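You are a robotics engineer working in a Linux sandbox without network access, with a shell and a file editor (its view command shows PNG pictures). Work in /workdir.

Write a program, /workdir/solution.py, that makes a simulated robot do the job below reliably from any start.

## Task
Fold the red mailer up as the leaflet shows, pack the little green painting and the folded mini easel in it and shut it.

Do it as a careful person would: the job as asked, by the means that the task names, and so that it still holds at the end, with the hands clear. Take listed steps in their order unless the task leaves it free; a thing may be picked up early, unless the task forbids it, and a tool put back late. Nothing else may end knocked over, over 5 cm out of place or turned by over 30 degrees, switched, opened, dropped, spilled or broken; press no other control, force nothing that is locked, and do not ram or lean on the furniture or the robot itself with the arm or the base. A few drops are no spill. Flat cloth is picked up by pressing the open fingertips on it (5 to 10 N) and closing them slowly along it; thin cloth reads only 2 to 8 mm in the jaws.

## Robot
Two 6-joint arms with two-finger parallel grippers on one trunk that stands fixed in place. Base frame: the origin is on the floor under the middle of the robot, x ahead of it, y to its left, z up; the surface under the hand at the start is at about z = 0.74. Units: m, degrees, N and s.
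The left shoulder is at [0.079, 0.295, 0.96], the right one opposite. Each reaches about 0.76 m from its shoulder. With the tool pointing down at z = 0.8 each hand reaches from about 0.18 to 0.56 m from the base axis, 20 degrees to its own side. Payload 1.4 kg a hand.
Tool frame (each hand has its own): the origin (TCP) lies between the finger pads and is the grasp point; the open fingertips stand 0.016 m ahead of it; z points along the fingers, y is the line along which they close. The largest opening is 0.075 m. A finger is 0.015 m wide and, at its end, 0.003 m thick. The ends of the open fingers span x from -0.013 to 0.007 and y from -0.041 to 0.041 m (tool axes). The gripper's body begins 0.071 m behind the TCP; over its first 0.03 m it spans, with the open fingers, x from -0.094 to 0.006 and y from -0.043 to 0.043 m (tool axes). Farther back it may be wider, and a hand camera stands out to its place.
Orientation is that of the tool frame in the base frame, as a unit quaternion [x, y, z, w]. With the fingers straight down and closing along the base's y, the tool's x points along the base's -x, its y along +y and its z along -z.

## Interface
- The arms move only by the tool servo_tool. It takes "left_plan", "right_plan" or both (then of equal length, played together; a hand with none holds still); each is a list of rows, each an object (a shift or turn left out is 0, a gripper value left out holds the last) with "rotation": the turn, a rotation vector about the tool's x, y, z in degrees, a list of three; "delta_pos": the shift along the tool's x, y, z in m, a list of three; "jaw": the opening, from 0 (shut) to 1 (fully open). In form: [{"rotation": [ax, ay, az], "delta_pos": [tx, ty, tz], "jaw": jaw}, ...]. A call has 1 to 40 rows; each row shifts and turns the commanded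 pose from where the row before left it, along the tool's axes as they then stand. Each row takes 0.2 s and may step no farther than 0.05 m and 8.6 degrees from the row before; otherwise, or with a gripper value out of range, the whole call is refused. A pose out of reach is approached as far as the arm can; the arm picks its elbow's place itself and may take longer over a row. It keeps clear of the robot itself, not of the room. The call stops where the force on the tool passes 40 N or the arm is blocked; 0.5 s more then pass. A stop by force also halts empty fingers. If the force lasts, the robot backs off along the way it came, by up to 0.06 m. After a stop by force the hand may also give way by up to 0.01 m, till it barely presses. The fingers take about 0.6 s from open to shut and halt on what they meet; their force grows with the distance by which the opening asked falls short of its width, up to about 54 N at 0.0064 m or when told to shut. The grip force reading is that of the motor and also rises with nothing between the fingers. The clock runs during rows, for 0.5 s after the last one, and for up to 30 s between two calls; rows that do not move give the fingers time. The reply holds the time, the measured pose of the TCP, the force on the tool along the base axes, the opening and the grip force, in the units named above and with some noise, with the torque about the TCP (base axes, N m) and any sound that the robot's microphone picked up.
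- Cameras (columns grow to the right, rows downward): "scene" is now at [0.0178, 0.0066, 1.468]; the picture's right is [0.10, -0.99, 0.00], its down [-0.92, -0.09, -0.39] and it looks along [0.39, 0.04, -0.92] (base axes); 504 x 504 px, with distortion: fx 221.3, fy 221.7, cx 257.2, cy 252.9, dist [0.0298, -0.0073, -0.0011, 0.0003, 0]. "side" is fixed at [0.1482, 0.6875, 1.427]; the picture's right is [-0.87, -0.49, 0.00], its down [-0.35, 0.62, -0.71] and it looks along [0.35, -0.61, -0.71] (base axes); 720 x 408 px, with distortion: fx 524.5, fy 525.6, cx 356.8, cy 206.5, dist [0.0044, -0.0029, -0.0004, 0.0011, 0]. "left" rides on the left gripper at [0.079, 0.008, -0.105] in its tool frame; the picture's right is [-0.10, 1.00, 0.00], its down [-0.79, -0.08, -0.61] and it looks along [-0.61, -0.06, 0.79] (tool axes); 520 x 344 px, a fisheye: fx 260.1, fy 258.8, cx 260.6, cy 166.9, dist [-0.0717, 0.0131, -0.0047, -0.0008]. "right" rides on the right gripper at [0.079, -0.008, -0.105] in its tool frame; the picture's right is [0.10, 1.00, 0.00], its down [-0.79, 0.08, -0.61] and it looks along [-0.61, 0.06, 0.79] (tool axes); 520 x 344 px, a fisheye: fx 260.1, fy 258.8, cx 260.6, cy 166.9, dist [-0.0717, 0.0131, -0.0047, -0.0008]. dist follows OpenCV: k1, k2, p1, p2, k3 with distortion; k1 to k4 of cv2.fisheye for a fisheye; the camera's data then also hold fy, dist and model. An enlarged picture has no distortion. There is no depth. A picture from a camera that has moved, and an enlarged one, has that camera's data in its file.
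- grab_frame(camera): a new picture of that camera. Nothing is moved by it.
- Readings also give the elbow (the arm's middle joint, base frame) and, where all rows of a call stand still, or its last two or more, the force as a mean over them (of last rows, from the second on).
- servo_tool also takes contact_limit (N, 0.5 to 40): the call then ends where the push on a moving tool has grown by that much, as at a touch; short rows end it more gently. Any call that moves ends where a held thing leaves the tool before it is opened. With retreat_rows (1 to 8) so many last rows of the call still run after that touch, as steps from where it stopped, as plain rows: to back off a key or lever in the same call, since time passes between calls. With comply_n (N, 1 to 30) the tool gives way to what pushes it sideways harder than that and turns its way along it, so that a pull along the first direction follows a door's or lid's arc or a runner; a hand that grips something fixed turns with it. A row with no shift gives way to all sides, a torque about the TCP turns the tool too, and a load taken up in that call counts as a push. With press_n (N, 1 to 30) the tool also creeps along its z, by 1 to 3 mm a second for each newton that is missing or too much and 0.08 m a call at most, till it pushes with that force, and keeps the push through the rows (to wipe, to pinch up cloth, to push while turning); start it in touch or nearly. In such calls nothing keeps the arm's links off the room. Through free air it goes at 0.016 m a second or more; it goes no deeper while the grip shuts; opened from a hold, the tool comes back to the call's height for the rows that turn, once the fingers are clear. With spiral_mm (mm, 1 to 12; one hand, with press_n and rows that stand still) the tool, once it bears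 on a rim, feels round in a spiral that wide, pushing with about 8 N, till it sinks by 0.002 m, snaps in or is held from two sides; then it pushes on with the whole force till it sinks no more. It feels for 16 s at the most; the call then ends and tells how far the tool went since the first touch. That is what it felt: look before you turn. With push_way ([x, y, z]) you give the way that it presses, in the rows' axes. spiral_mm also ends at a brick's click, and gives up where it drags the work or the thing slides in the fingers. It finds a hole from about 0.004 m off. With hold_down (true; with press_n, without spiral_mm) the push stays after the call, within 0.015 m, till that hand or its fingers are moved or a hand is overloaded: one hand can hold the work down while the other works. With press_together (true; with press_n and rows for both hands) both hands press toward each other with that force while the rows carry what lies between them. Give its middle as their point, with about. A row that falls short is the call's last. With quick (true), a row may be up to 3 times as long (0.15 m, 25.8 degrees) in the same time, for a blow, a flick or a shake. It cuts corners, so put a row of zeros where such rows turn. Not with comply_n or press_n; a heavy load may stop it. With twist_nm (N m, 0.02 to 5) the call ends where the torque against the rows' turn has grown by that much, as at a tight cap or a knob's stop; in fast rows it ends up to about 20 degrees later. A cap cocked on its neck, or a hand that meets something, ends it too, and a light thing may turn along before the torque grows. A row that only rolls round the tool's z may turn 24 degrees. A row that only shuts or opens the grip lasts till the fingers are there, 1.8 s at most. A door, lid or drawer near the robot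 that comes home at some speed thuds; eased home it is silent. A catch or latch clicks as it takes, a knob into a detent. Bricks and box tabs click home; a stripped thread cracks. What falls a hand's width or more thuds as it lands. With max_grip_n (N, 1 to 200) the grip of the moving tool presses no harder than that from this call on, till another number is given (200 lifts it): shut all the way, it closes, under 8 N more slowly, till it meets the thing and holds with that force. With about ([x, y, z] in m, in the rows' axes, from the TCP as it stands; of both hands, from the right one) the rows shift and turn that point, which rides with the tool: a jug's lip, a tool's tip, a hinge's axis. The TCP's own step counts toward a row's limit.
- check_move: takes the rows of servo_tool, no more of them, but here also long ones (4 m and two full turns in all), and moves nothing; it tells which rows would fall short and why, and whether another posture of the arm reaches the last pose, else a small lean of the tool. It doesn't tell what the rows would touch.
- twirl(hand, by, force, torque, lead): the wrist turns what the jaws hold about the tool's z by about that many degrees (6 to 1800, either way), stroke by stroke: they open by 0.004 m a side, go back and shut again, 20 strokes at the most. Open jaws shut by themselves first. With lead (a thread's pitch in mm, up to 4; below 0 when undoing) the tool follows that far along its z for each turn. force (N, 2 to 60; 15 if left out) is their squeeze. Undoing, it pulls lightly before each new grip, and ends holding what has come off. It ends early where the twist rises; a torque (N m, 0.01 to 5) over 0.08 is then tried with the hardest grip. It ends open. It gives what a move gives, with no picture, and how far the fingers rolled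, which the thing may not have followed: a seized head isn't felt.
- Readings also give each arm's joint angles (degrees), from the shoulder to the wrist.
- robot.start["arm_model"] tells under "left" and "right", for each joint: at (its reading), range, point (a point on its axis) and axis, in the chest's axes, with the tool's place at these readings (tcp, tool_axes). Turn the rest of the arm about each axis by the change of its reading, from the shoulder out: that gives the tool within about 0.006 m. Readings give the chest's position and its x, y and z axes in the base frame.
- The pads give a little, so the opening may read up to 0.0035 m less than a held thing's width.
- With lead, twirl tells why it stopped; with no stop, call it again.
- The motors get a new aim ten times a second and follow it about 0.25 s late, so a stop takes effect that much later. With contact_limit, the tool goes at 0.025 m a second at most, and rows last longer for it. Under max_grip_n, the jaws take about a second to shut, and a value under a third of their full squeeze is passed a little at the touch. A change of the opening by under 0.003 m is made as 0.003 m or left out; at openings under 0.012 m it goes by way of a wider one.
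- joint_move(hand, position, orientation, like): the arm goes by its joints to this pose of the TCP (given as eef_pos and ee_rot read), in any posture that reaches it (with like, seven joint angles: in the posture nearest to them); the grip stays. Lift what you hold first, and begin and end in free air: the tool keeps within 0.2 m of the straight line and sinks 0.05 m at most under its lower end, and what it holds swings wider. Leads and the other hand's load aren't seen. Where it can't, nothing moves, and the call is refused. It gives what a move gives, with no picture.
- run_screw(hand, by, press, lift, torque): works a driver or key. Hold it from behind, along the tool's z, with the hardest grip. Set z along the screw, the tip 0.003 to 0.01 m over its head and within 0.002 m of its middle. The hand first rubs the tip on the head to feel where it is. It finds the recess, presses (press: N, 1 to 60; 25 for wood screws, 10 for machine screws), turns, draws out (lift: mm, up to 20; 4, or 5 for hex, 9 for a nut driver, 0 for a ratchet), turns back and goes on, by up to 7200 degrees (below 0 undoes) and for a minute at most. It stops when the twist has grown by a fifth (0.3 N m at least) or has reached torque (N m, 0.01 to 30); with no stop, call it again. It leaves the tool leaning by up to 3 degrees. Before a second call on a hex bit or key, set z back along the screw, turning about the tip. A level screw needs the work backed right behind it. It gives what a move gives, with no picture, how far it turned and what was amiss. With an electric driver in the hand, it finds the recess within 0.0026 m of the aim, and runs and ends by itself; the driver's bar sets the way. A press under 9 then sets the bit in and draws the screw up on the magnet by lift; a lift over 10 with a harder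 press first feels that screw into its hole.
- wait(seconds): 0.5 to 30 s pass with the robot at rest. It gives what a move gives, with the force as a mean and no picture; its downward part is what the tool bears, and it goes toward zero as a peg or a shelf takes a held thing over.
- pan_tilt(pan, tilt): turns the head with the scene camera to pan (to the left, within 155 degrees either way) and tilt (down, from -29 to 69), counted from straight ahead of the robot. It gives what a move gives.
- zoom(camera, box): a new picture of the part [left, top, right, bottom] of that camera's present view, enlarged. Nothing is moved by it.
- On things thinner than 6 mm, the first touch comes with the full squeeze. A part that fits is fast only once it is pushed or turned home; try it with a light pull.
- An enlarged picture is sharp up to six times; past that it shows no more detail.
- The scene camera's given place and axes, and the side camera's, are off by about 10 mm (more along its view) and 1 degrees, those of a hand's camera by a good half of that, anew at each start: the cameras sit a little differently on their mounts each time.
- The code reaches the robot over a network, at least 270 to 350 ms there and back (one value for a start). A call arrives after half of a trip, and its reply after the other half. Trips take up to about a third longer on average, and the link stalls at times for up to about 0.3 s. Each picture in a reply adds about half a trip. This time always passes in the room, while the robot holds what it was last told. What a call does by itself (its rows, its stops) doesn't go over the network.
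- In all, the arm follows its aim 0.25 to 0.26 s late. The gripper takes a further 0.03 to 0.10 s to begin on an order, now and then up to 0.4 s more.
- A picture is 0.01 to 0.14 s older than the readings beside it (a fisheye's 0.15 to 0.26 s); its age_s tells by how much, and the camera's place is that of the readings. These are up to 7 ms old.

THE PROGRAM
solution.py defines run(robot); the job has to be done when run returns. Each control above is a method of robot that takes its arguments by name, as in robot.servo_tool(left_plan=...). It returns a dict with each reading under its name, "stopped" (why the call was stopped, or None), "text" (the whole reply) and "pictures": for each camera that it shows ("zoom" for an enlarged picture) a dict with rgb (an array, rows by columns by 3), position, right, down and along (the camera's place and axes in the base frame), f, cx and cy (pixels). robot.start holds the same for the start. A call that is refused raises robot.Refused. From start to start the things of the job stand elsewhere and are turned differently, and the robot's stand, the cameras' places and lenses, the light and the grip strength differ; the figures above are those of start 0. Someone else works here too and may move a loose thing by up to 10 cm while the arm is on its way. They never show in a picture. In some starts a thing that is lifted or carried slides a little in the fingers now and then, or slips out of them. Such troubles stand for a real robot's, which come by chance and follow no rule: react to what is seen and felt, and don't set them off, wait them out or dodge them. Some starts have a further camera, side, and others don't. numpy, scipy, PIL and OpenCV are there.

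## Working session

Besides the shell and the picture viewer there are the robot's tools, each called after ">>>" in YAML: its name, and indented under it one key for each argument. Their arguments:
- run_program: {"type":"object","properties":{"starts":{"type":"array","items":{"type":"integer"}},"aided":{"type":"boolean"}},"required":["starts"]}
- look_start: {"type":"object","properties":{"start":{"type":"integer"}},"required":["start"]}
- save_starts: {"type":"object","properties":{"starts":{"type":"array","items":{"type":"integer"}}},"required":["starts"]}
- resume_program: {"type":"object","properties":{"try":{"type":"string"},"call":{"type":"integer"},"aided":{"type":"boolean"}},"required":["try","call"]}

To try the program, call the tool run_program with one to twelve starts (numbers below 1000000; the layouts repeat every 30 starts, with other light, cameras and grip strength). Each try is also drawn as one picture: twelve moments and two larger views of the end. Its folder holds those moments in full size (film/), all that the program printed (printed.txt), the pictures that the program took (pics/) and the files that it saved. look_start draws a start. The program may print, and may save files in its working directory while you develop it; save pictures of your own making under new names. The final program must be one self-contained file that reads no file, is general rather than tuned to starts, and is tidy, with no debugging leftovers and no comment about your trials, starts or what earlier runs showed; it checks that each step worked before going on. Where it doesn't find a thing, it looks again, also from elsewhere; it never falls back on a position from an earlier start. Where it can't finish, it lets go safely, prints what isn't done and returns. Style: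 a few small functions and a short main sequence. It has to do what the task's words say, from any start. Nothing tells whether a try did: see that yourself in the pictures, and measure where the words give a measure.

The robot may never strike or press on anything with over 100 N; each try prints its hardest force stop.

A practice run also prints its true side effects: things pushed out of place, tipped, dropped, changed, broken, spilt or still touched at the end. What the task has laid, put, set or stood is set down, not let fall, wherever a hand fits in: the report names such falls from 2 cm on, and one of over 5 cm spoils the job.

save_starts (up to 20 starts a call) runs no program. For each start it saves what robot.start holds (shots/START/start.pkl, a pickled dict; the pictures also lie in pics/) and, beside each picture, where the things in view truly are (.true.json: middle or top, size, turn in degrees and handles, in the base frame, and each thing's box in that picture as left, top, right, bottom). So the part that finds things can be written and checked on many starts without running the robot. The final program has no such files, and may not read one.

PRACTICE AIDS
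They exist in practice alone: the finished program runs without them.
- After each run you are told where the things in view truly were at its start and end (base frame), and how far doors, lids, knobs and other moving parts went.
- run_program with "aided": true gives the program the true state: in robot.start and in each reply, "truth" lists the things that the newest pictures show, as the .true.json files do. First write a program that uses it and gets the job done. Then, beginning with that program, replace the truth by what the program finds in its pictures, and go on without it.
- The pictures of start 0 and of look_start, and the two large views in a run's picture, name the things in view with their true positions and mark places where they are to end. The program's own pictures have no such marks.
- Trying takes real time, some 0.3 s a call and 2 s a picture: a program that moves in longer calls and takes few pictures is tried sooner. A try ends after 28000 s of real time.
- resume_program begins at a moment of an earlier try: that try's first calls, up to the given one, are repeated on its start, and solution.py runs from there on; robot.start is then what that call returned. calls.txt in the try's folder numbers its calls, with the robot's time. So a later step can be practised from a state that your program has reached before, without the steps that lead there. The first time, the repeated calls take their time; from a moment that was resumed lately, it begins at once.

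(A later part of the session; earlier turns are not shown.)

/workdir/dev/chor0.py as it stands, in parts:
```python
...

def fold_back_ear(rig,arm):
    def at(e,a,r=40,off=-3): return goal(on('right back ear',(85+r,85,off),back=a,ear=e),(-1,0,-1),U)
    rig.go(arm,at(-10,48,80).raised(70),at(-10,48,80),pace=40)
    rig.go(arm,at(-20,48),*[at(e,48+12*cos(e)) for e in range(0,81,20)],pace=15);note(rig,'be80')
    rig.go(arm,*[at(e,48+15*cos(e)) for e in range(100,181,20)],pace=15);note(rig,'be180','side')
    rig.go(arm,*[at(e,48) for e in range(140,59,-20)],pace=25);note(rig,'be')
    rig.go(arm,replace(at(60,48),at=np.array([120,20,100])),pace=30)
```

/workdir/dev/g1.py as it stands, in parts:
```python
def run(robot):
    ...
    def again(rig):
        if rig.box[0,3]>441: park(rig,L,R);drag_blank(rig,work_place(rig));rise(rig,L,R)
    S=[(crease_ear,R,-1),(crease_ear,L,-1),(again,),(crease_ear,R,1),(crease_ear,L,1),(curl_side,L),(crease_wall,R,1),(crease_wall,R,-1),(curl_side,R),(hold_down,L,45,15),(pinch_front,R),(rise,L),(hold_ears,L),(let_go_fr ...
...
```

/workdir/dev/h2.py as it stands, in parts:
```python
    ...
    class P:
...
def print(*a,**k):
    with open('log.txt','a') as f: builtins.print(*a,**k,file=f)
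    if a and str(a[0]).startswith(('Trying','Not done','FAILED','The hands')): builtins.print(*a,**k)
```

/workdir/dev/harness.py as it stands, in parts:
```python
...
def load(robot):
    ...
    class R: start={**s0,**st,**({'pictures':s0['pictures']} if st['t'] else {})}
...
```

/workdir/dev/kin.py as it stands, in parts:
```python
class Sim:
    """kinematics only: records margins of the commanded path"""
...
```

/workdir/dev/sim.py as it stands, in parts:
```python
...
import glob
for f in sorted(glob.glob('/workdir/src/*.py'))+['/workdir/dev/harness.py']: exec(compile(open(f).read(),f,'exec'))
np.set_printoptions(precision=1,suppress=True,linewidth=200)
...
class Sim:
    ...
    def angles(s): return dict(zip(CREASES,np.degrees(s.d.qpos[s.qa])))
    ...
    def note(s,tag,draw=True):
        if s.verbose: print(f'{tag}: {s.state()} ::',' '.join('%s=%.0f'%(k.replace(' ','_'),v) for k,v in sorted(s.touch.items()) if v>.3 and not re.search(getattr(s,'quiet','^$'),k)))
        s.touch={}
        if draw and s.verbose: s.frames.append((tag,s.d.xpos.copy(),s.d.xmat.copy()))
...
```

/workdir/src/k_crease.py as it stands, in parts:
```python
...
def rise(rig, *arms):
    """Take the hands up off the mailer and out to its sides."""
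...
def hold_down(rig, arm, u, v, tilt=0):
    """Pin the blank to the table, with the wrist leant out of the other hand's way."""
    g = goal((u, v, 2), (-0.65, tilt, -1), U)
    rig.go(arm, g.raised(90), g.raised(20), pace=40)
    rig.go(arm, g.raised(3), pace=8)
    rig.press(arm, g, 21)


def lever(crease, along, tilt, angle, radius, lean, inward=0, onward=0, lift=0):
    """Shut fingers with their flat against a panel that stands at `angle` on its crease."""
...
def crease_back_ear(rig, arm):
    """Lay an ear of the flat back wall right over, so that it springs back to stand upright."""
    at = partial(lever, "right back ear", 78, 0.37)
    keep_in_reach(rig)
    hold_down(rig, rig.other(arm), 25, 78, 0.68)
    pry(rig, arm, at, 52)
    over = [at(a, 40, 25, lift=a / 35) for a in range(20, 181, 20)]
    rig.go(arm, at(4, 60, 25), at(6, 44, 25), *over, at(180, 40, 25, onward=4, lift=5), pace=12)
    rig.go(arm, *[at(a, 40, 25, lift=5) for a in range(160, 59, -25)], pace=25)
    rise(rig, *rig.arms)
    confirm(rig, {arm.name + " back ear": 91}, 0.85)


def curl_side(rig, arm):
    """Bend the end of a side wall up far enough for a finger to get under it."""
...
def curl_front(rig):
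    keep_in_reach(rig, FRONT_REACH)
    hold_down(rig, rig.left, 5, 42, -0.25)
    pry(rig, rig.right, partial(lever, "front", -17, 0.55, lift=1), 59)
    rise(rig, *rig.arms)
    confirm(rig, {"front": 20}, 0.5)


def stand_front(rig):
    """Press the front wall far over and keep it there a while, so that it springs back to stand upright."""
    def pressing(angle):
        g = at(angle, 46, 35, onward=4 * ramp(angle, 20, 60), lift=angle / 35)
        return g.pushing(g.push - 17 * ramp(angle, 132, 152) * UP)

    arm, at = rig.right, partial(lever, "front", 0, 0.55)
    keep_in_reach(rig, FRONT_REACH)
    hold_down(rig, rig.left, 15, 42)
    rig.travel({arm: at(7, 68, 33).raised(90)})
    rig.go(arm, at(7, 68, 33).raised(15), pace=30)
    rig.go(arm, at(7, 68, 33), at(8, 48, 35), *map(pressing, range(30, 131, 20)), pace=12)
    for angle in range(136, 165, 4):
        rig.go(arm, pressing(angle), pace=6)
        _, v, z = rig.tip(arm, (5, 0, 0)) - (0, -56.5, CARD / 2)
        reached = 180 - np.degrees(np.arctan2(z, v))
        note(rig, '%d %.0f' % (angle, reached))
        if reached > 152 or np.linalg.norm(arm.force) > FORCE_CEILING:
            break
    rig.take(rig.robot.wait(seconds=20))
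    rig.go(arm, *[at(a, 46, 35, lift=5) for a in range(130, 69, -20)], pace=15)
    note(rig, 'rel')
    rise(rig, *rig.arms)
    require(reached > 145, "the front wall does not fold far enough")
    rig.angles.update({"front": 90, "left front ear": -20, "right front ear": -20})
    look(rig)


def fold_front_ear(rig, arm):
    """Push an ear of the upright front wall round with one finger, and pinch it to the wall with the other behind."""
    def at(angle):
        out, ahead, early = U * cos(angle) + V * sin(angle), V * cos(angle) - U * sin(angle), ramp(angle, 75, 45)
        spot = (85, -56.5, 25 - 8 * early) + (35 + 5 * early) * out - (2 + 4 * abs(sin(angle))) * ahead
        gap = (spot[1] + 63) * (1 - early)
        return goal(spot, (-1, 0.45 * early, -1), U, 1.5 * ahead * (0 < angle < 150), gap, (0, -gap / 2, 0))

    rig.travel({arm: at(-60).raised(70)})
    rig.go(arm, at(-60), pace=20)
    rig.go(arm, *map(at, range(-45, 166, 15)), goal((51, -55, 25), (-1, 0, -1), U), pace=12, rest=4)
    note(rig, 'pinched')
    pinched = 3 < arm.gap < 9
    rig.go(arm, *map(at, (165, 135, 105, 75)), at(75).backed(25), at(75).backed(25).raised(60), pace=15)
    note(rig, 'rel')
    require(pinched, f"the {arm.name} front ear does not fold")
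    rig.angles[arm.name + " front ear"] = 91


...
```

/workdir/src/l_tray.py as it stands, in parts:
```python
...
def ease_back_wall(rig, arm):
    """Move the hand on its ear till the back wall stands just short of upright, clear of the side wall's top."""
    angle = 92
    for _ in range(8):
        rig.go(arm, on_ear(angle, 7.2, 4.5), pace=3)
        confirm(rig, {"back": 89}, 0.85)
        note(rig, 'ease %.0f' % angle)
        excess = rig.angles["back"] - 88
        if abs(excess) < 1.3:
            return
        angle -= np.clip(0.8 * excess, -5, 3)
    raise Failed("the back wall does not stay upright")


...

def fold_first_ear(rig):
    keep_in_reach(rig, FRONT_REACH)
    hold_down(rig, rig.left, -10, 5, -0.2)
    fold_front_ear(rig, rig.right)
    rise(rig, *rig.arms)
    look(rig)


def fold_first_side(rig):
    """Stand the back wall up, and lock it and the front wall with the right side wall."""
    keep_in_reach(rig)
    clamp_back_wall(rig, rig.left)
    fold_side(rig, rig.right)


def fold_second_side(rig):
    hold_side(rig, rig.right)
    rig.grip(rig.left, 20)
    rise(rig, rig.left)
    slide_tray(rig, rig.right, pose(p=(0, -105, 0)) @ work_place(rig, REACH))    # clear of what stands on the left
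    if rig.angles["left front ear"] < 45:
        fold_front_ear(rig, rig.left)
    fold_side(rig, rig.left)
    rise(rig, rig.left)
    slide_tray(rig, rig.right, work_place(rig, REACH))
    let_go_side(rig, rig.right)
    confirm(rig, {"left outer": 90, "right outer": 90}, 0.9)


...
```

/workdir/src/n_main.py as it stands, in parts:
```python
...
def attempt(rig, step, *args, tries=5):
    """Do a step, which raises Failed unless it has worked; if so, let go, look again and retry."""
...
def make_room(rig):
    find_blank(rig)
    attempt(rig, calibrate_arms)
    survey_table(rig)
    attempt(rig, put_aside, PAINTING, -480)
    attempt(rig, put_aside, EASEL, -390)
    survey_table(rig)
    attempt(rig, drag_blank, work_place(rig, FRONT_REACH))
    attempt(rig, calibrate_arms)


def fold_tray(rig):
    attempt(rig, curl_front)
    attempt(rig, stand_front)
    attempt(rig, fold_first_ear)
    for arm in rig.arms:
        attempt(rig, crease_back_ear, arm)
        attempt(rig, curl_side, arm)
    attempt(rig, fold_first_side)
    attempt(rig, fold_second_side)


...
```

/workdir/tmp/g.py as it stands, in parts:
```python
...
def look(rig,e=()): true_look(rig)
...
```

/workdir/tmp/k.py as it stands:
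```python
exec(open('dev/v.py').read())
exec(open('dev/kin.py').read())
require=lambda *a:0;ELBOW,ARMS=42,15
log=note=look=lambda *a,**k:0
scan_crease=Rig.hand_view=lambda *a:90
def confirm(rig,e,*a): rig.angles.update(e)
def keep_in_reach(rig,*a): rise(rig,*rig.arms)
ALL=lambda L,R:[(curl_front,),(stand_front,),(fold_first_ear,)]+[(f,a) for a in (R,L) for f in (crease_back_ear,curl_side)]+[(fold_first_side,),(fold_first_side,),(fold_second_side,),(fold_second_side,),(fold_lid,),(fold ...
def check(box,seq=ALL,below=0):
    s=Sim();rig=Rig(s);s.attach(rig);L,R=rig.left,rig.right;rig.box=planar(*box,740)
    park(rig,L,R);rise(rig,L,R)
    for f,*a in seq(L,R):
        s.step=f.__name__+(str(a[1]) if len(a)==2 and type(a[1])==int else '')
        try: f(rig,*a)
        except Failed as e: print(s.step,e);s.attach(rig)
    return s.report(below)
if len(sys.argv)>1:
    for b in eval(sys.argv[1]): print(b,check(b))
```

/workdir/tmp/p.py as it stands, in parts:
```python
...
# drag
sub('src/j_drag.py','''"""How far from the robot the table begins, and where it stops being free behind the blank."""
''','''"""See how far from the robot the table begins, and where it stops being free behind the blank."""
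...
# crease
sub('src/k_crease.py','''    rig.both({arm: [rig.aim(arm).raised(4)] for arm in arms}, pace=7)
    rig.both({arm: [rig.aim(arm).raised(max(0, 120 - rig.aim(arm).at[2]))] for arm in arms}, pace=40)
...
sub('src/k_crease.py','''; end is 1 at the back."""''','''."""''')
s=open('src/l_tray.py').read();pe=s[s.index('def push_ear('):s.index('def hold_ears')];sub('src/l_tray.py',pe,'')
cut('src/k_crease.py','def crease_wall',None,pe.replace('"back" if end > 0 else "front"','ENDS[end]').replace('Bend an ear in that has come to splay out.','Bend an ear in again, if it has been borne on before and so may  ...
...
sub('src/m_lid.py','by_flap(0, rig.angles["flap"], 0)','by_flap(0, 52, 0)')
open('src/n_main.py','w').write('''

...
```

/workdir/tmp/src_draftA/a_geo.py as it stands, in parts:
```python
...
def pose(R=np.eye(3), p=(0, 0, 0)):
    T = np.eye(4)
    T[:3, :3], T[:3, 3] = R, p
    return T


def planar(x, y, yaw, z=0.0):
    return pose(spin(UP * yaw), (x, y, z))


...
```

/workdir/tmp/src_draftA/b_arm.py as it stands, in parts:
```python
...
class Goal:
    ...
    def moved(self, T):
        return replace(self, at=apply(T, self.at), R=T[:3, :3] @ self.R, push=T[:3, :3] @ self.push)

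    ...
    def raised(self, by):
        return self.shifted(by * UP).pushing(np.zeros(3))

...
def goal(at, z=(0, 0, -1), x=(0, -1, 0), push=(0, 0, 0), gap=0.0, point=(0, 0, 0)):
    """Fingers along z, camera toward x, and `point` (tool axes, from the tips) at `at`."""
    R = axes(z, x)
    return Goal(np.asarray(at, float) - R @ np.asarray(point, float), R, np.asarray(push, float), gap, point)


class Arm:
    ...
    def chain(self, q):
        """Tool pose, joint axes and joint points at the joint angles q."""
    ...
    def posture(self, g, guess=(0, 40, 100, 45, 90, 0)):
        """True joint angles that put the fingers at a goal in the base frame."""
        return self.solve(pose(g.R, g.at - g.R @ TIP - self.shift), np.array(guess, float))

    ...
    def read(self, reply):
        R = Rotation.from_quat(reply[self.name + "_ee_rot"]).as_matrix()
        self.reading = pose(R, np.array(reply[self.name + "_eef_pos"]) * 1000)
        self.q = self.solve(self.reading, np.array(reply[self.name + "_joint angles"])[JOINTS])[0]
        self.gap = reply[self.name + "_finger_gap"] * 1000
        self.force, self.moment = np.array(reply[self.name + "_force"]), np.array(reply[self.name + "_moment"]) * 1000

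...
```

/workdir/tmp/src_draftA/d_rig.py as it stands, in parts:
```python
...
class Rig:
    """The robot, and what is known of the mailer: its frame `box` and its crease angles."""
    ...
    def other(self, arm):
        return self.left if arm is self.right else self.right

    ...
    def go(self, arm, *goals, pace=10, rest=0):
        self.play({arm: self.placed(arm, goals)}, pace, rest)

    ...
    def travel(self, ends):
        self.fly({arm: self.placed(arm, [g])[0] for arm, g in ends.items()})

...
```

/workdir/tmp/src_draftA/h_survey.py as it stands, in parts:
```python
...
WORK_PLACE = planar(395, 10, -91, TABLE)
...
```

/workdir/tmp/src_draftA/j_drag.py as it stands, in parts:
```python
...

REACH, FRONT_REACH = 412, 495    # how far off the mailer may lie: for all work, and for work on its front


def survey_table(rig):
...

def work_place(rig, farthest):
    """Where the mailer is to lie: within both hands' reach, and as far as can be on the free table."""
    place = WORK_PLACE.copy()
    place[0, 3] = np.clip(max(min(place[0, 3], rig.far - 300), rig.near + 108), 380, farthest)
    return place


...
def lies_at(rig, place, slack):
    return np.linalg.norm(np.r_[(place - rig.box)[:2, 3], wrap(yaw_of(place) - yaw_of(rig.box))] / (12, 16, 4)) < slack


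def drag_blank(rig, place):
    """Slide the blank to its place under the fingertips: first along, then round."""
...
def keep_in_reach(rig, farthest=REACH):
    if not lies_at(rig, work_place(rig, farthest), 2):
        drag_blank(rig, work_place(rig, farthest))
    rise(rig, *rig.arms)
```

```bash
cd /workdir; for d in runs/109*; do echo == $d; sed -n '/ pre /,$p' $d/log.txt | cut -c1-170 | head -70; done
```

```text
== runs/109_start65
down [-3.1  1.3] [-0.9 -0.5 -1.6] f 7.2 l8:227 r8:136 r8:89 l8:46 r8:29 l8:15    pre  | R[5 -4 1] f[3 -12 13] g0.0 L[1 -3 -1] f[3 1 24] g0.0
   pried front=6 | R[-4 29 -9] f[1 -2 1] g0.0 L[1 -3 -1] f[3 1 24] g0.0
#13 curl_front 0 1 y0    | g 0 0 f 18 26
Trying again: the mailer's front panel is not folded.
#14 attempt -0 0 y0    | g 75 75 f 1 1
   pre  | R[4 -1 1] f[2 -9 9] g0.0 L[1 -3 -1] f[2 1 23] g0.0
   pried front=51 | R[5 -1 -4] f[2 -9 1] g0.0 L[1 -3 -1] f[3 1 24] g0.0
#15 curl_front 0 0 y0  front=23  | g 0 0 f 13 25
   >> stopped in row 4 (right hand): the force on the tool passed its limit at 40 N (the readings are from after the stop); the commanded pose is now the measured one
Trying again: stopped in row 4 (right hand): the force on the tool passed its limit at 40 N (the readings are from after the stop); the commanded pose is now the measured
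#16 attempt 1 2 y-0    | g 73 73 f 2 27
   >> stopped in row 5 (right hand): the force on the tool passed its limit at 49 N (the readings are from after the stop); the commanded pose is now the measured one
Not done: folding the mailer, packing the painting and the easel, shutting the lid, because stopped in row 5 (right hand): the force on the tool passed its limit at 49 N 
== runs/109_start74
down [-4.6  1.1] [ 0.6 -0.1 -1.5] f 1.3 r8:25 l8:15    pre  | R[6 -5 0] f[6 -12 16] g0.0 L[3 -4 -2] f[3 2 24] g0.0
   >> stopped in row 4 (left hand): the force on the tool passed its limit at 40 N (the readings are from after the stop); the commanded pose is now the measured onet: 31
   pried front=7 | R[-2 29 -8] f[1 -2 0] g0.0 L[1 -2 -1] f[4 2 25] g0.0
#8 curl_front 1 3 y1  front=7  | g 0 0 f 21 26
Trying again: the mailer's front panel is not folded.
#9 attempt 0 -0 y-0    | g 75 75 f 2 1
   pre  | R[6 -4 1] f[3 -12 11] g0.0 L[2 -4 -2] f[3 0 25] g0.0
   pried front=53 | R[6 0 -3] f[2 -8 2] g0.0 L[2 -4 -2] f[3 1 26] g0.0
#10 curl_front 0 0 y0  front=25  | g 0 0 f 16 26
   >> stopped in row 5 (right hand): the force on the tool passed its limit at 59 N (the readings are from after the stop); the commanded pose is now the measured one
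Trying again: stopped in row 5 (right hand): the force on the tool passed its limit at 59 N (the readings are from after the stop); the commanded pose is now the measured
   >> right hand out of reach, approached as far as the arm can: row 2 (row 2: the arm would meet the robot's body; short by 0.011 m and 0.0 degrees)
#11 attempt 1 2 y-0    | g 73 73 f 3 28
   >> stopped in row 5 (right hand): the force on the tool passed its limit at 40 N (the readings are from after the stop); the commanded pose is now the measured one
Not done: folding the mailer, packing the painting and the easel, shutting the lid, because stopped in row 5 (right hand): the force on the tool passed its limit at 40 N 
== runs/109_start79
down [-2.3  1.6] [ 2.1 -0.1 -0.9] f 0.5 l8:109 r8:52 l8:29    pre  | R[6 -2 -3] f[1 -12 1] g0.0 L[2 -2 0] f[4 1 25] g0.0
   >> stopped in row 12 (left hand): the force on the tool passed its limit at 40 N (the readings are from after the stop); the commanded pose is now the measured onet: 3
   pried front=6 | R[-1 21 -6] f[1 -1 1] g0.0 L[1 -4 0] f[4 2 25] g0.0
#9 curl_front 1 -0 y0  front=6  | g 0 0 f 13 26
Trying again: the mailer's front panel is not folded.
#10 attempt -0 -0 y0    | g 75 75 f 1 1
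   pre  | R[6 -2 -4] f[1 -14 -1] g0.0 L[2 -4 0] f[3 0 24] g0.0
   pried front=49 | R[6 -1 -4] f[2 -9 2] g0.0 L[2 -4 0] f[4 1 25] g0.0
#11 curl_front 0 0 y0  front=23  | g 0 0 f 14 26
   136 136 front=138 rfe=-6 lfe=-6 | R[2 -5 -4] f[2 -6 8] g0.0 L[3 -2 0] f[5 -2 25] g0.0
   140 140 front=142 rfe=-14 lfe=-14 | R[2 -5 -4] f[3 -7 10] g0.0 L[3 -2 0] f[6 -1 26] g0.0
   144 146 front=146 rfe=-26 lfe=-26 | R[2 -6 -5] f[1 -7 16] g0.0 L[3 -2 0] f[6 -2 26] g0.0
   148 150 front=151 rfe=-45 lfe=-45 | R[2 -7 -6] f[4 -8 19] g0.0 L[3 -2 0] f[6 -2 27] g0.0
   152 159 front=158 rfe=-68 lfe=-68 | R[3 -7 -9] f[0 -3 14] g0.0 L[3 -2 0] f[6 -2 27] g0.0
   rel front=95 rfe=-40 lfe=-40 | R[1 0 -1] f[-2 1 0] g0.0 L[2 -2 0] f[5 -1 27] g0.0
#12 stand_front 1 1 y-0    lfe:-20/-40 rfe:-20/-40 | g 0 0 f 21 28
   pinched front=91 rfe=172 | R[8 0 -3] f[8 -1 2] g5.6 L[2 -6 0] f[5 1 27] g0.0
   rel front=88 rfe=97 | R[0 2 -1] f[-1 0 -1] g38.5 L[2 -6 0] f[4 0 26] g0.0
#13 fold_first_ear 0 1 y0  front=87 rfe=98  lfe:-20/-40 | g 38 0 f 8 27
   pre  | R[-1 -6 -1] f[9 -1 11] g0.0 L[1 -1 -2] f[3 -6 22] g0.0
   pried rbe=45 | R[2 -5 -2] f[7 -5 4] g0.0 L[1 -1 -2] f[3 -5 20] g0.0
#14 crease_back_ear 5 7 y-0  rbe=90  lfe:-20/-40 | g 0 0 f 14 26
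   pre rbe=92 | R[-3 0 -2] f[9 -2 3] g0.0 L[3 -6 -1] f[5 -2 28] g0.0
   pried rt=17 ri=29 | R[1 0 -2] f[7 -2 4] g0.0 L[3 -6 -1] f[5 -2 28] g0.0
#15 curl_side 0 0 y0  ri=15  lfe:-20/-40 | g 0 0 f 10 29
   pre  | R[3 -3 -4] f[3 -7 25] g0.0 L[0 -4 0] f[7 -4 11] g0.0
   pried lbe=42 | R[3 -2 -3] f[3 -6 24] g0.0 L[2 -3 -3] f[8 -3 4] g0.0
#16 crease_back_ear -2 4 y0  lbe=91  lfe:-20/-40 | g 0 0 f 27 16
   pre rt=4 ri=11 lbe=91 | R[4 -6 -3] f[5 -2 28] g0.0 L[-3 2 -2] f[9 -1 3] g0.0
   pried lt=18 li=28 | R[4 -6 -3] f[5 -1 28] g0.0 L[0 2 -1] f[7 -3 2] g0.0
#17 curl_side -0 0 y-0  li=14  lfe:-20/-40 | g 0 0 f 29 9
   drawn back=92 lid=-5 lt=4 | R[3 -2 -4] f[1 -1 10] g0.0 L[1 -2 1] f[7 -3 27] g0.0
#18 ease_back_wall 1 0 y-1 * back=92  lfe:-20/-40 | g 0 10 f 11 29
   ease 92 li=10 | R[3 -3 -6] f[0 0 4] g0.0 L[1 -2 -1] f[3 -7 18] g10.4
#19 ease_back_wall -0 0 y-0 * rbe=97  lfe:-20/-40 | g 0 10 f 3 18
   ease 89 rbe=87 | R[3 -4 -7] f[0 2 3] g0.0 L[1 -2 -1] f[2 -6 17] g10.4
#20 ease_back_wall 0 0 y-0 *   lfe:-20/-40 | g 0 10 f 3 17
   ease 86 back=91 | R[3 -6 -8] f[-1 -1 3] g0.0 L[1 -2 -1] f[1 -6 16] g10.4
#21 ease_back_wall 0 0 y-0 *   lfe:-20/-40 | g 0 10 f 3 17
   ease 84 back=90 | R[4 -7 -9] f[0 -1 3] g0.0 L[1 -2 -1] f[2 -5 16] g10.4
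   clamped  | R[5 -7 -9] f[0 -2 1] g0.0 L[2 -2 -3] f[4 -10 24] g2.2
#22 clamp_back_wall 0 2 y-1    lfe:-20/-40 | g 0 2 f 3 26
   alone lid=-1 rbe=84 | R[-1 2 1] f[0 -3 0] g0.0 L[1 -2 -3] f[3 -6 23] g2.2
   raised front=87 rbe=91 ro=80 rt=9 ri=17 | R[-2 -2 1] f[0 2 -1] g50.0 L[1 -2 -3] f[2 -5 22] g2.2
   rolled rfe=90 ro=90 rt=70 ri=111 | R[-1 3 1] f[-2 4 3] g8.5 L[1 -1 -3] f[3 -3 23] g2.2
   >> heard: click, click
   stroke front=88 rt=81 ri=100 | R[0 0 -4] f[0 2 7] g9.4 L[1 -1 -3] f[2 -5 23] g2.2
#23 slide_tray -1 1 y0    lfe:-20/-40 | g 9 20 f 25 23
   pinched front=91 rt=93 ri=87 lfe=5 | R[6 -5 -3] f[4 3 3] g8.6 L[1 -2 0] f[7 1 4] g2.2
   rel lfe=18 | R[5 -6 -3] f[0 1 2] g8.6 L[-1 3 2] f[0 1 -2] g38.9
Trying again: the left front ear does not fold.
#24 attempt 3 1 y0    | g 74 74 f 5 8
#25 slide_tray 4 2 y0    | g 9 20 f 10 3
   pinched lfe=172 | R[6 -1 -2] f[4 1 5] g8.6 L[6 2 0] f[8 1 7] g4.9
   rel lfe=97 | R[5 -1 -2] f[2 1 5] g8.6 L[-1 2 1] f[0 -1 -1] g38.9
   raised lo=78 lt=11 li=17 | R[5 -1 -2] f[2 0 6] g8.6 L[-4 -1 0] f[3 -2 2] g50.2
   rolled front=89 back=88 lfe=90 lo=90 lt=78 li=102 | R[4 -1 -1] f[1 2 6] g8.6 L[-4 3 2] f[-4 2 3] g8.5
   >> heard: click, click
   stroke back=89 lt=82 li=98 | R[4 -1 -2] f[1 0 5] g8.6 L[-3 0 -6] f[-1 1 7] g9.4
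#26 slide_tray 1 0 y0    | g 9 5 f 9 28
#27 fold_second_side -0 -0 y0    | g 20 5 f 2 2
== runs/109_start83
down [-3.6 -0.4] [ 3.5 -0.9 -1.1] f 1.0 l8:308 r10:279 l12:256 r14:235 l14:213 r14:175 r14:121 l14:95 r14:45 l14:23 r14:10    pre  | R[3 1 2] f[4 -10 12] g0.0 L[4 -4 -2] 
   pried front=4 | R[-2 29 -9] f[1 -2 1] g0.0 L[3 -3 -1] f[4 1 25] g0.0
#17 curl_front 1 1 y0    | g 0 0 f 16 27
Trying again: the mailer's front panel is not folded.
#18 attempt 0 0 y-0    | g 75 75 f 1 0
   pre  | R[4 -4 1] f[5 -12 16] g0.0 L[5 -5 -1] f[4 2 26] g0.0
   pried front=49 | R[5 -1 -4] f[1 -9 2] g0.0 L[5 -5 -1] f[4 1 26] g0.0
#19 curl_front 1 0 y0  front=22  | g 0 0 f 20 26
   >> right hand out of reach, approached as far as the arm can: row 3 (row 3: the arm would meet the robot's body; short by 0.023 m and 0.0 degrees)
Trying again: a hand cannot get where it should.
#20 attempt -3 0 y-0    | g 73 73 f 3 28
   >> right hand out of reach, approached as far as the arm can: row 3 (row 3: the arm would meet the robot's body; short by 0.024 m and 0.0 degrees)
Not done: folding the mailer, packing the painting and the easel, shutting the lid, because a hand cannot get where it should.
```

```bash
cd /workdir && ls runs/109_start65 runs/109_start65/film; tail -22 runs/109_start65/calls.txt; python3 - <<'E'
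import pickle,numpy as np
np.set_printoptions(precision=1,suppress=True)
for s,n in ((79,11),(65,15),(74,10),(83,19)):
    print(s,pickle.load(open(f'/workdir/runs/109_start{s}/look_{n}.pkl','rb'))[5][0][:2,3])
E
```

```text
runs/109_start65:
calls.txt
film
film.png
log.txt
look_01.pkl
look_02.pkl
look_03.pkl
look_04.pkl
look_05.pkl
look_06.pkl
look_07.pkl
look_08.pkl
look_09.pkl
look_10.pkl
look_11.pkl
look_12.pkl
look_13.pkl
look_14.pkl
look_15.pkl
look_16.pkl
pics
printed.txt
saved.txt
solution.py

runs/109_start65/film:
00_0s.png
01_20s.png
02_46s.png
03_70s.png
04_96s.png
05_127s.png
06_180s.png
07_227s.png
08_288s.png
09_360s.png
10_446s.png
11_541s.png
221 498.1 s joint_move
222 499.2 s joint_move
223 499.6 s zoom
224 501.1 s wait
225 503.9 s servo_tool
226 508.6 s servo_tool
227 510.0 s servo_tool
228 511.5 s servo_tool
229 512.7 s servo_tool
230 518.4 s servo_tool
231 519.5 s joint_move
232 521.0 s servo_tool
233 522.8 s servo_tool
234 523.9 s servo_tool
235 525.1 s servo_tool
236 527.8 s servo_tool
237 528.9 s servo_tool
238 530.5 s servo_tool
239 533.4 s servo_tool
240 539.1 s servo_tool
241 540.2 s joint_move
242 541.3 s joint_move
79 [405.5   6.4]
65 [422.2   9.1]
74 [402.3  10.6]
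83 [395.1   9.7]
```

View /workdir/runs/109_start65/film.png

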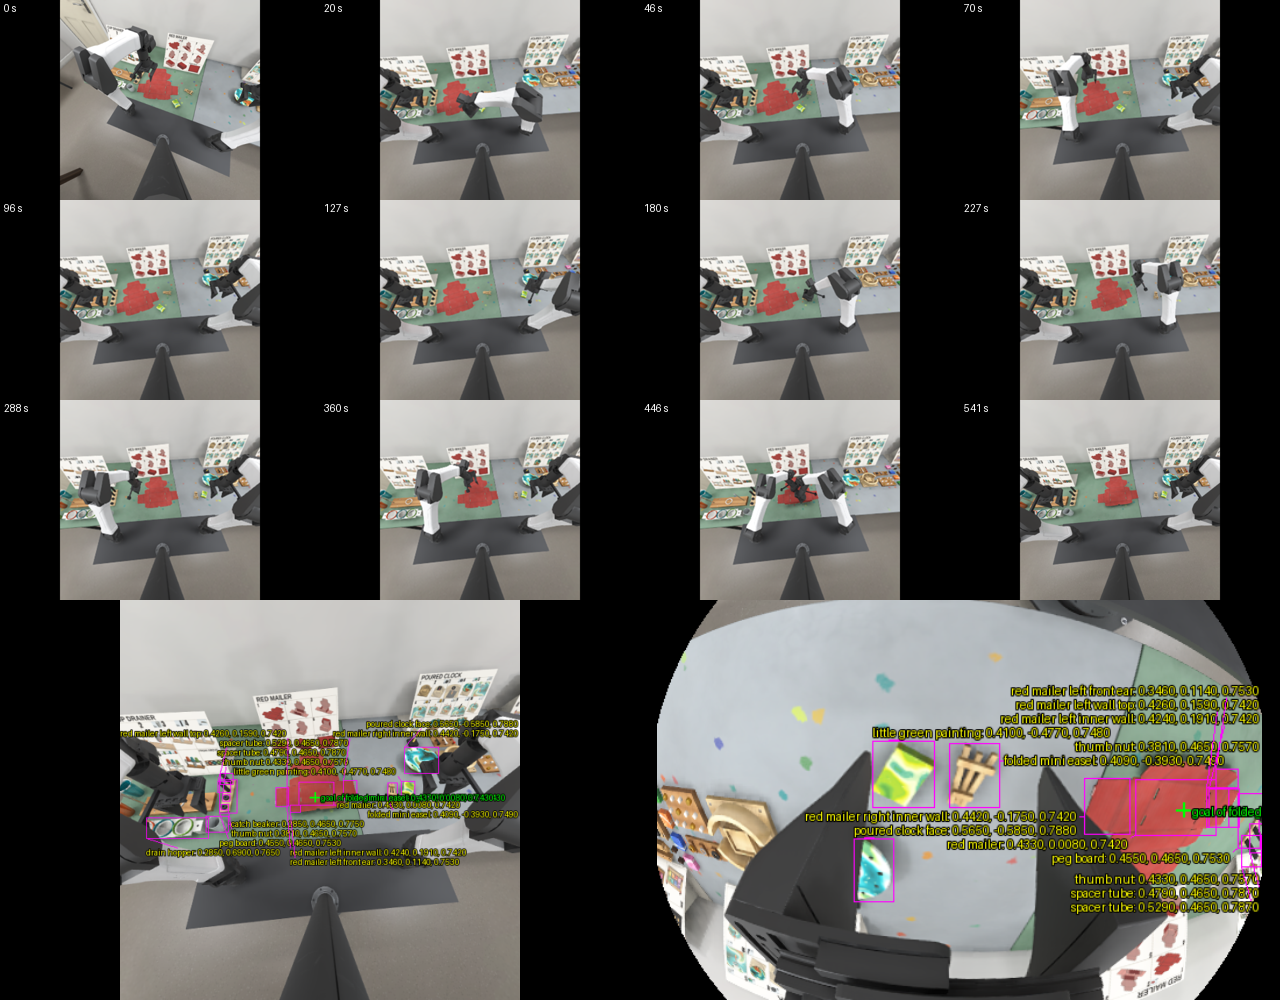

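```bash
cd /workdir && grep -h "would meet" -r runs/*/printed.txt runs/*/log.txt | cut -c1-200 | sed 's/row [0-9]*//g; s/[0-9.]* m and [0-9.]*//' | sort | uniq -c | sort -rn | head; python3 - <<'E'
import sys;sys.argv=['x']
exec(open('tmp/k.py').read())
s=Sim();rig=Rig(s);R=rig.right
for x,lean,al,tilt,up in ((395,33,0,.55,15),(395,33,0,.55,40),(402,33,0,.55,0),(380,22,0,.55,0),(380,25,-15,.55,0),(380,20,-15,.55,0),(380,15,-15,.55,0)):
    rig.box=planar(x,10,-91,740);g=lever('front',al,tilt,7,68,lean).raised(up).moved(rig.box);q,ok=R.posture(g);T,A,P=R.chain(q)
    print(x,lean,q.round(),P[2:].round().tolist(),(T@R.mount)[:3,3].round())
E
```

```text
      7    >> right hand out of reach, approached as far as the arm can:  (: the arm would meet the robot's body; short by  degrees)
      5    >> right hand out of reach, approached as far as the arm can:  (: the arm would meet the other arm; short by  degrees)
      3    >> left hand out of reach, approached as far as the arm can:  (: the arm would meet the other arm; short by  degrees)
      1 RuntimeError: ['right hand out of reach, approached as far as the arm can:  (: the arm would meet the other arm; short by  degrees)']
      1 RuntimeError: ['left hand out of reach, approached as far as the arm can:  (: the arm would meet the other arm; short by  degrees)', 'right hand out of reach, approached as 
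395 33 [ 67.  25. 144. -29. 105. -36.] [[111.0, -178.0, 1199.0], [152.0, -80.0, 970.0], [182.0, -8.0, 940.0], [187.0, -19.0, 888.0]] [ 237. -115.  823.]
395 33 [ 67.  19. 143. -22. 105. -36.] [[101.0, -202.0, 1210.0], [152.0, -80.0, 995.0], [182.0, -8.0, 965.0], [187.0, -19.0, 913.0]] [ 237. -115.  848.]
402 33 [ 66.  29. 143. -33. 105. -37.] [[120.0, -163.0, 1190.0], [158.0, -79.0, 955.0], [189.0, -8.0, 925.0], [194.0, -19.0, 873.0]] [ 244. -115.  808.]
380 22 [ 65.  25. 141. -21.  96. -32.] [[117.0, -181.0, 1199.0], [167.0, -74.0, 976.0], [199.0, -7.0, 938.0], [197.0, -19.0, 887.0]] [ 234. -115.  813.]
380 25 [ 65.  24. 146. -26.  98. -33.] [[114.0, -184.0, 1201.0], [158.0, -91.0, 971.0], [190.0, -22.0, 935.0], [190.0, -34.0, 883.0]] [ 230. -130.  812.]
380 20 [ 62.  23. 143. -21.  93. -33.] [[118.0, -190.0, 1203.0], [172.0, -88.0, 979.0], [206.0, -22.0, 940.0], [202.0, -34.0, 889.0]] [ 236. -130.  814.]
380 15 [ 60.  23. 141. -16.  88. -33.] [[122.0, -194.0, 1203.0], [186.0, -85.0, 985.0], [223.0, -22.0, 944.0], [214.0, -34.0, 893.0]] [ 242. -131.  815.]
```

```bash
cd /workdir && python3 - <<'E'
def sub(f,*pairs):
    p='/workdir/src/'+f;s=open(p).read()
    for a,b in zip(pairs[::2],pairs[1::2]):
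        assert a in s,(f,a);s=s.replace(a,b)
    open(p,'w').write(s)
sub('j_drag.py','def work_place(rig, farthest):','def work_place(rig, farthest=REACH, aside=0):','place = WORK_PLACE.copy()','place = pose(p=(0, -aside, 0)) @ WORK_PLACE',
'''    if not lies_at(rig, work_place(rig, farthest), 2):
        drag_blank(rig, work_place(rig, farthest))''','''    place = work_place(rig, farthest, ASIDE)
    if not lies_at(rig, place, 2):
        drag_blank(rig, place)''',
"and for work on its front\n","and for work on its front\nASIDE, FAR_ASIDE = 40, 105    # how far it is moved to the right, for the left hand to work clear of what stands there\n")
sub('n_main.py','work_place(rig, FRONT_REACH)','work_place(rig, FRONT_REACH, ASIDE)','''    attempt(rig, fold_first_ear)
    for arm in rig.arms:
        attempt(rig, crease_back_ear, arm)
        attempt(rig, curl_side, arm)
''','''    for step, arm in product((fold_front_ear, fold_back_ear, curl_side), rig.arms):
        attempt(rig, step, arm)
''')
s=open('/workdir/src/l_tray.py').read();a=s.index('def fold_first_ear');b=s.index('def fold_first_side')
sub('l_tray.py',s[a:b],'','''    if rig.angles["left front ear"] < 45:
        fold_front_ear(rig, rig.left)
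''','','pose(p=(0, -105, 0)) @ work_place(rig, REACH))    # clear of what stands on the left','work_place(rig, aside=FAR_ASIDE))','work_place(rig, REACH)','work_place(rig)','    angle = 92\n','    angle = 86\n')
sub('k_crease.py','crease_back_ear','fold_back_ear','hold_down(rig, rig.left, 5, 42, -0.25)','hold_down(rig, rig.left, *PIN)','"front", -17, 0.55, lift','"front", *PRY, lift',
'at(angle, 46, 35, onward','at(angle, 46, np.interp(angle, (10, 70), (22, 35)), onward','at(7, 68, 33)','at(10, 69, 15)','at(8, 48, 35)','at(13, 49, 22)',
'"left front ear": -20, "right front ear": -20','"left front ear": -38, "right front ear": -38','{"front": 90,','{"front": 92,',
'(spot[1] + 63)','(spot[1] + np.interp(angle, (95, 125), (64, 57)))','(35 + 5 * early)','(34 + 3 * early)','goal((51, -55, 25)','goal((54, -53, 25)',
'''    rig.travel({arm: at(-60).raised(70)})
    rig.go(arm, at(-60), pace=20)
    rig.go(arm, *map(at, range(-45, 166, 15)),''','''    keep_in_reach(rig, FRONT_REACH)
    hold_down(rig, rig.other(arm), -10, 5, -0.2)
    rig.travel({arm: at(-72).raised(70)})
    rig.go(arm, at(-72), pace=20)
    rig.go(arm, *map(at, range(-45, 46, 15)), pace=12)
    note(rig, 'e45')
    rig.go(arm, *map(at, range(60, 166, 15)),''',
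'''    require(pinched, f"the {arm.name} front ear does not fold")
    rig.angles[arm.name + " front ear"] = 91
''','''    rise(rig, *rig.arms)
    require(pinched, f"the {arm.name} front ear does not fold")
    rig.angles[arm.name + " front ear"] = 95
    look(rig)
''')
E
python3 - <<'E'
import sys;sys.argv=['x']
exec(open('tmp/k.py').read())
for PIN in ((5,10,-.25),(5,10,-.5),(15,10,-.4),(15,0,-.5)):
  for PRY in ((-17,.55),(-17,.7),(-25,.6)):
    print(PIN,PRY,[check(b,lambda L,R:[(curl_front,)]) for b in ((370,-30,-91),(490,-30,-91))])
E
```

```text
curl_front the left hand cannot reach [496.   2. 842.]
(5, 10, -0.25) (-17, 0.55) ['curl_front.arms=-10(14,-71,38)', '']
curl_front the left hand cannot reach [496.   2. 842.]
(5, 10, -0.25) (-17, 0.7) ['', '']
curl_front the left hand cannot reach [496.   2. 842.]
(5, 10, -0.25) (-25, 0.6) ['', '']
curl_front the left hand cannot reach [484.  71. 866.]
(5, 10, -0.5) (-17, 0.55) ['curl_front.arms=-5(14,-71,38)', '']
curl_front the left hand cannot reach [484.  71. 866.]
(5, 10, -0.5) (-17, 0.7) ['', '']
curl_front the left hand cannot reach [484.  71. 866.]
(5, 10, -0.5) (-25, 0.6) ['', '']
curl_front the left hand cannot reach [487.  64. 861.]
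(15, 10, -0.4) (-17, 0.55) ['curl_front.arms=-0(14,-71,38)', '']
curl_front the left hand cannot reach [487.  64. 861.]
(15, 10, -0.4) (-17, 0.7) ['', '']
curl_front the left hand cannot reach [487.  64. 861.]
(15, 10, -0.4) (-25, 0.6) ['', '']
curl_front the left hand cannot reach [480.  64. 861.]
(15, 0, -0.5) (-17, 0.55) ['curl_front.arms=-2(14,-71,38)', '']
curl_front the left hand cannot reach [480.  64. 861.]
(15, 0, -0.5) (-17, 0.7) ['', '']
curl_front the left hand cannot reach [480.  64. 861.]
(15, 0, -0.5) (-25, 0.6) ['', '']
```

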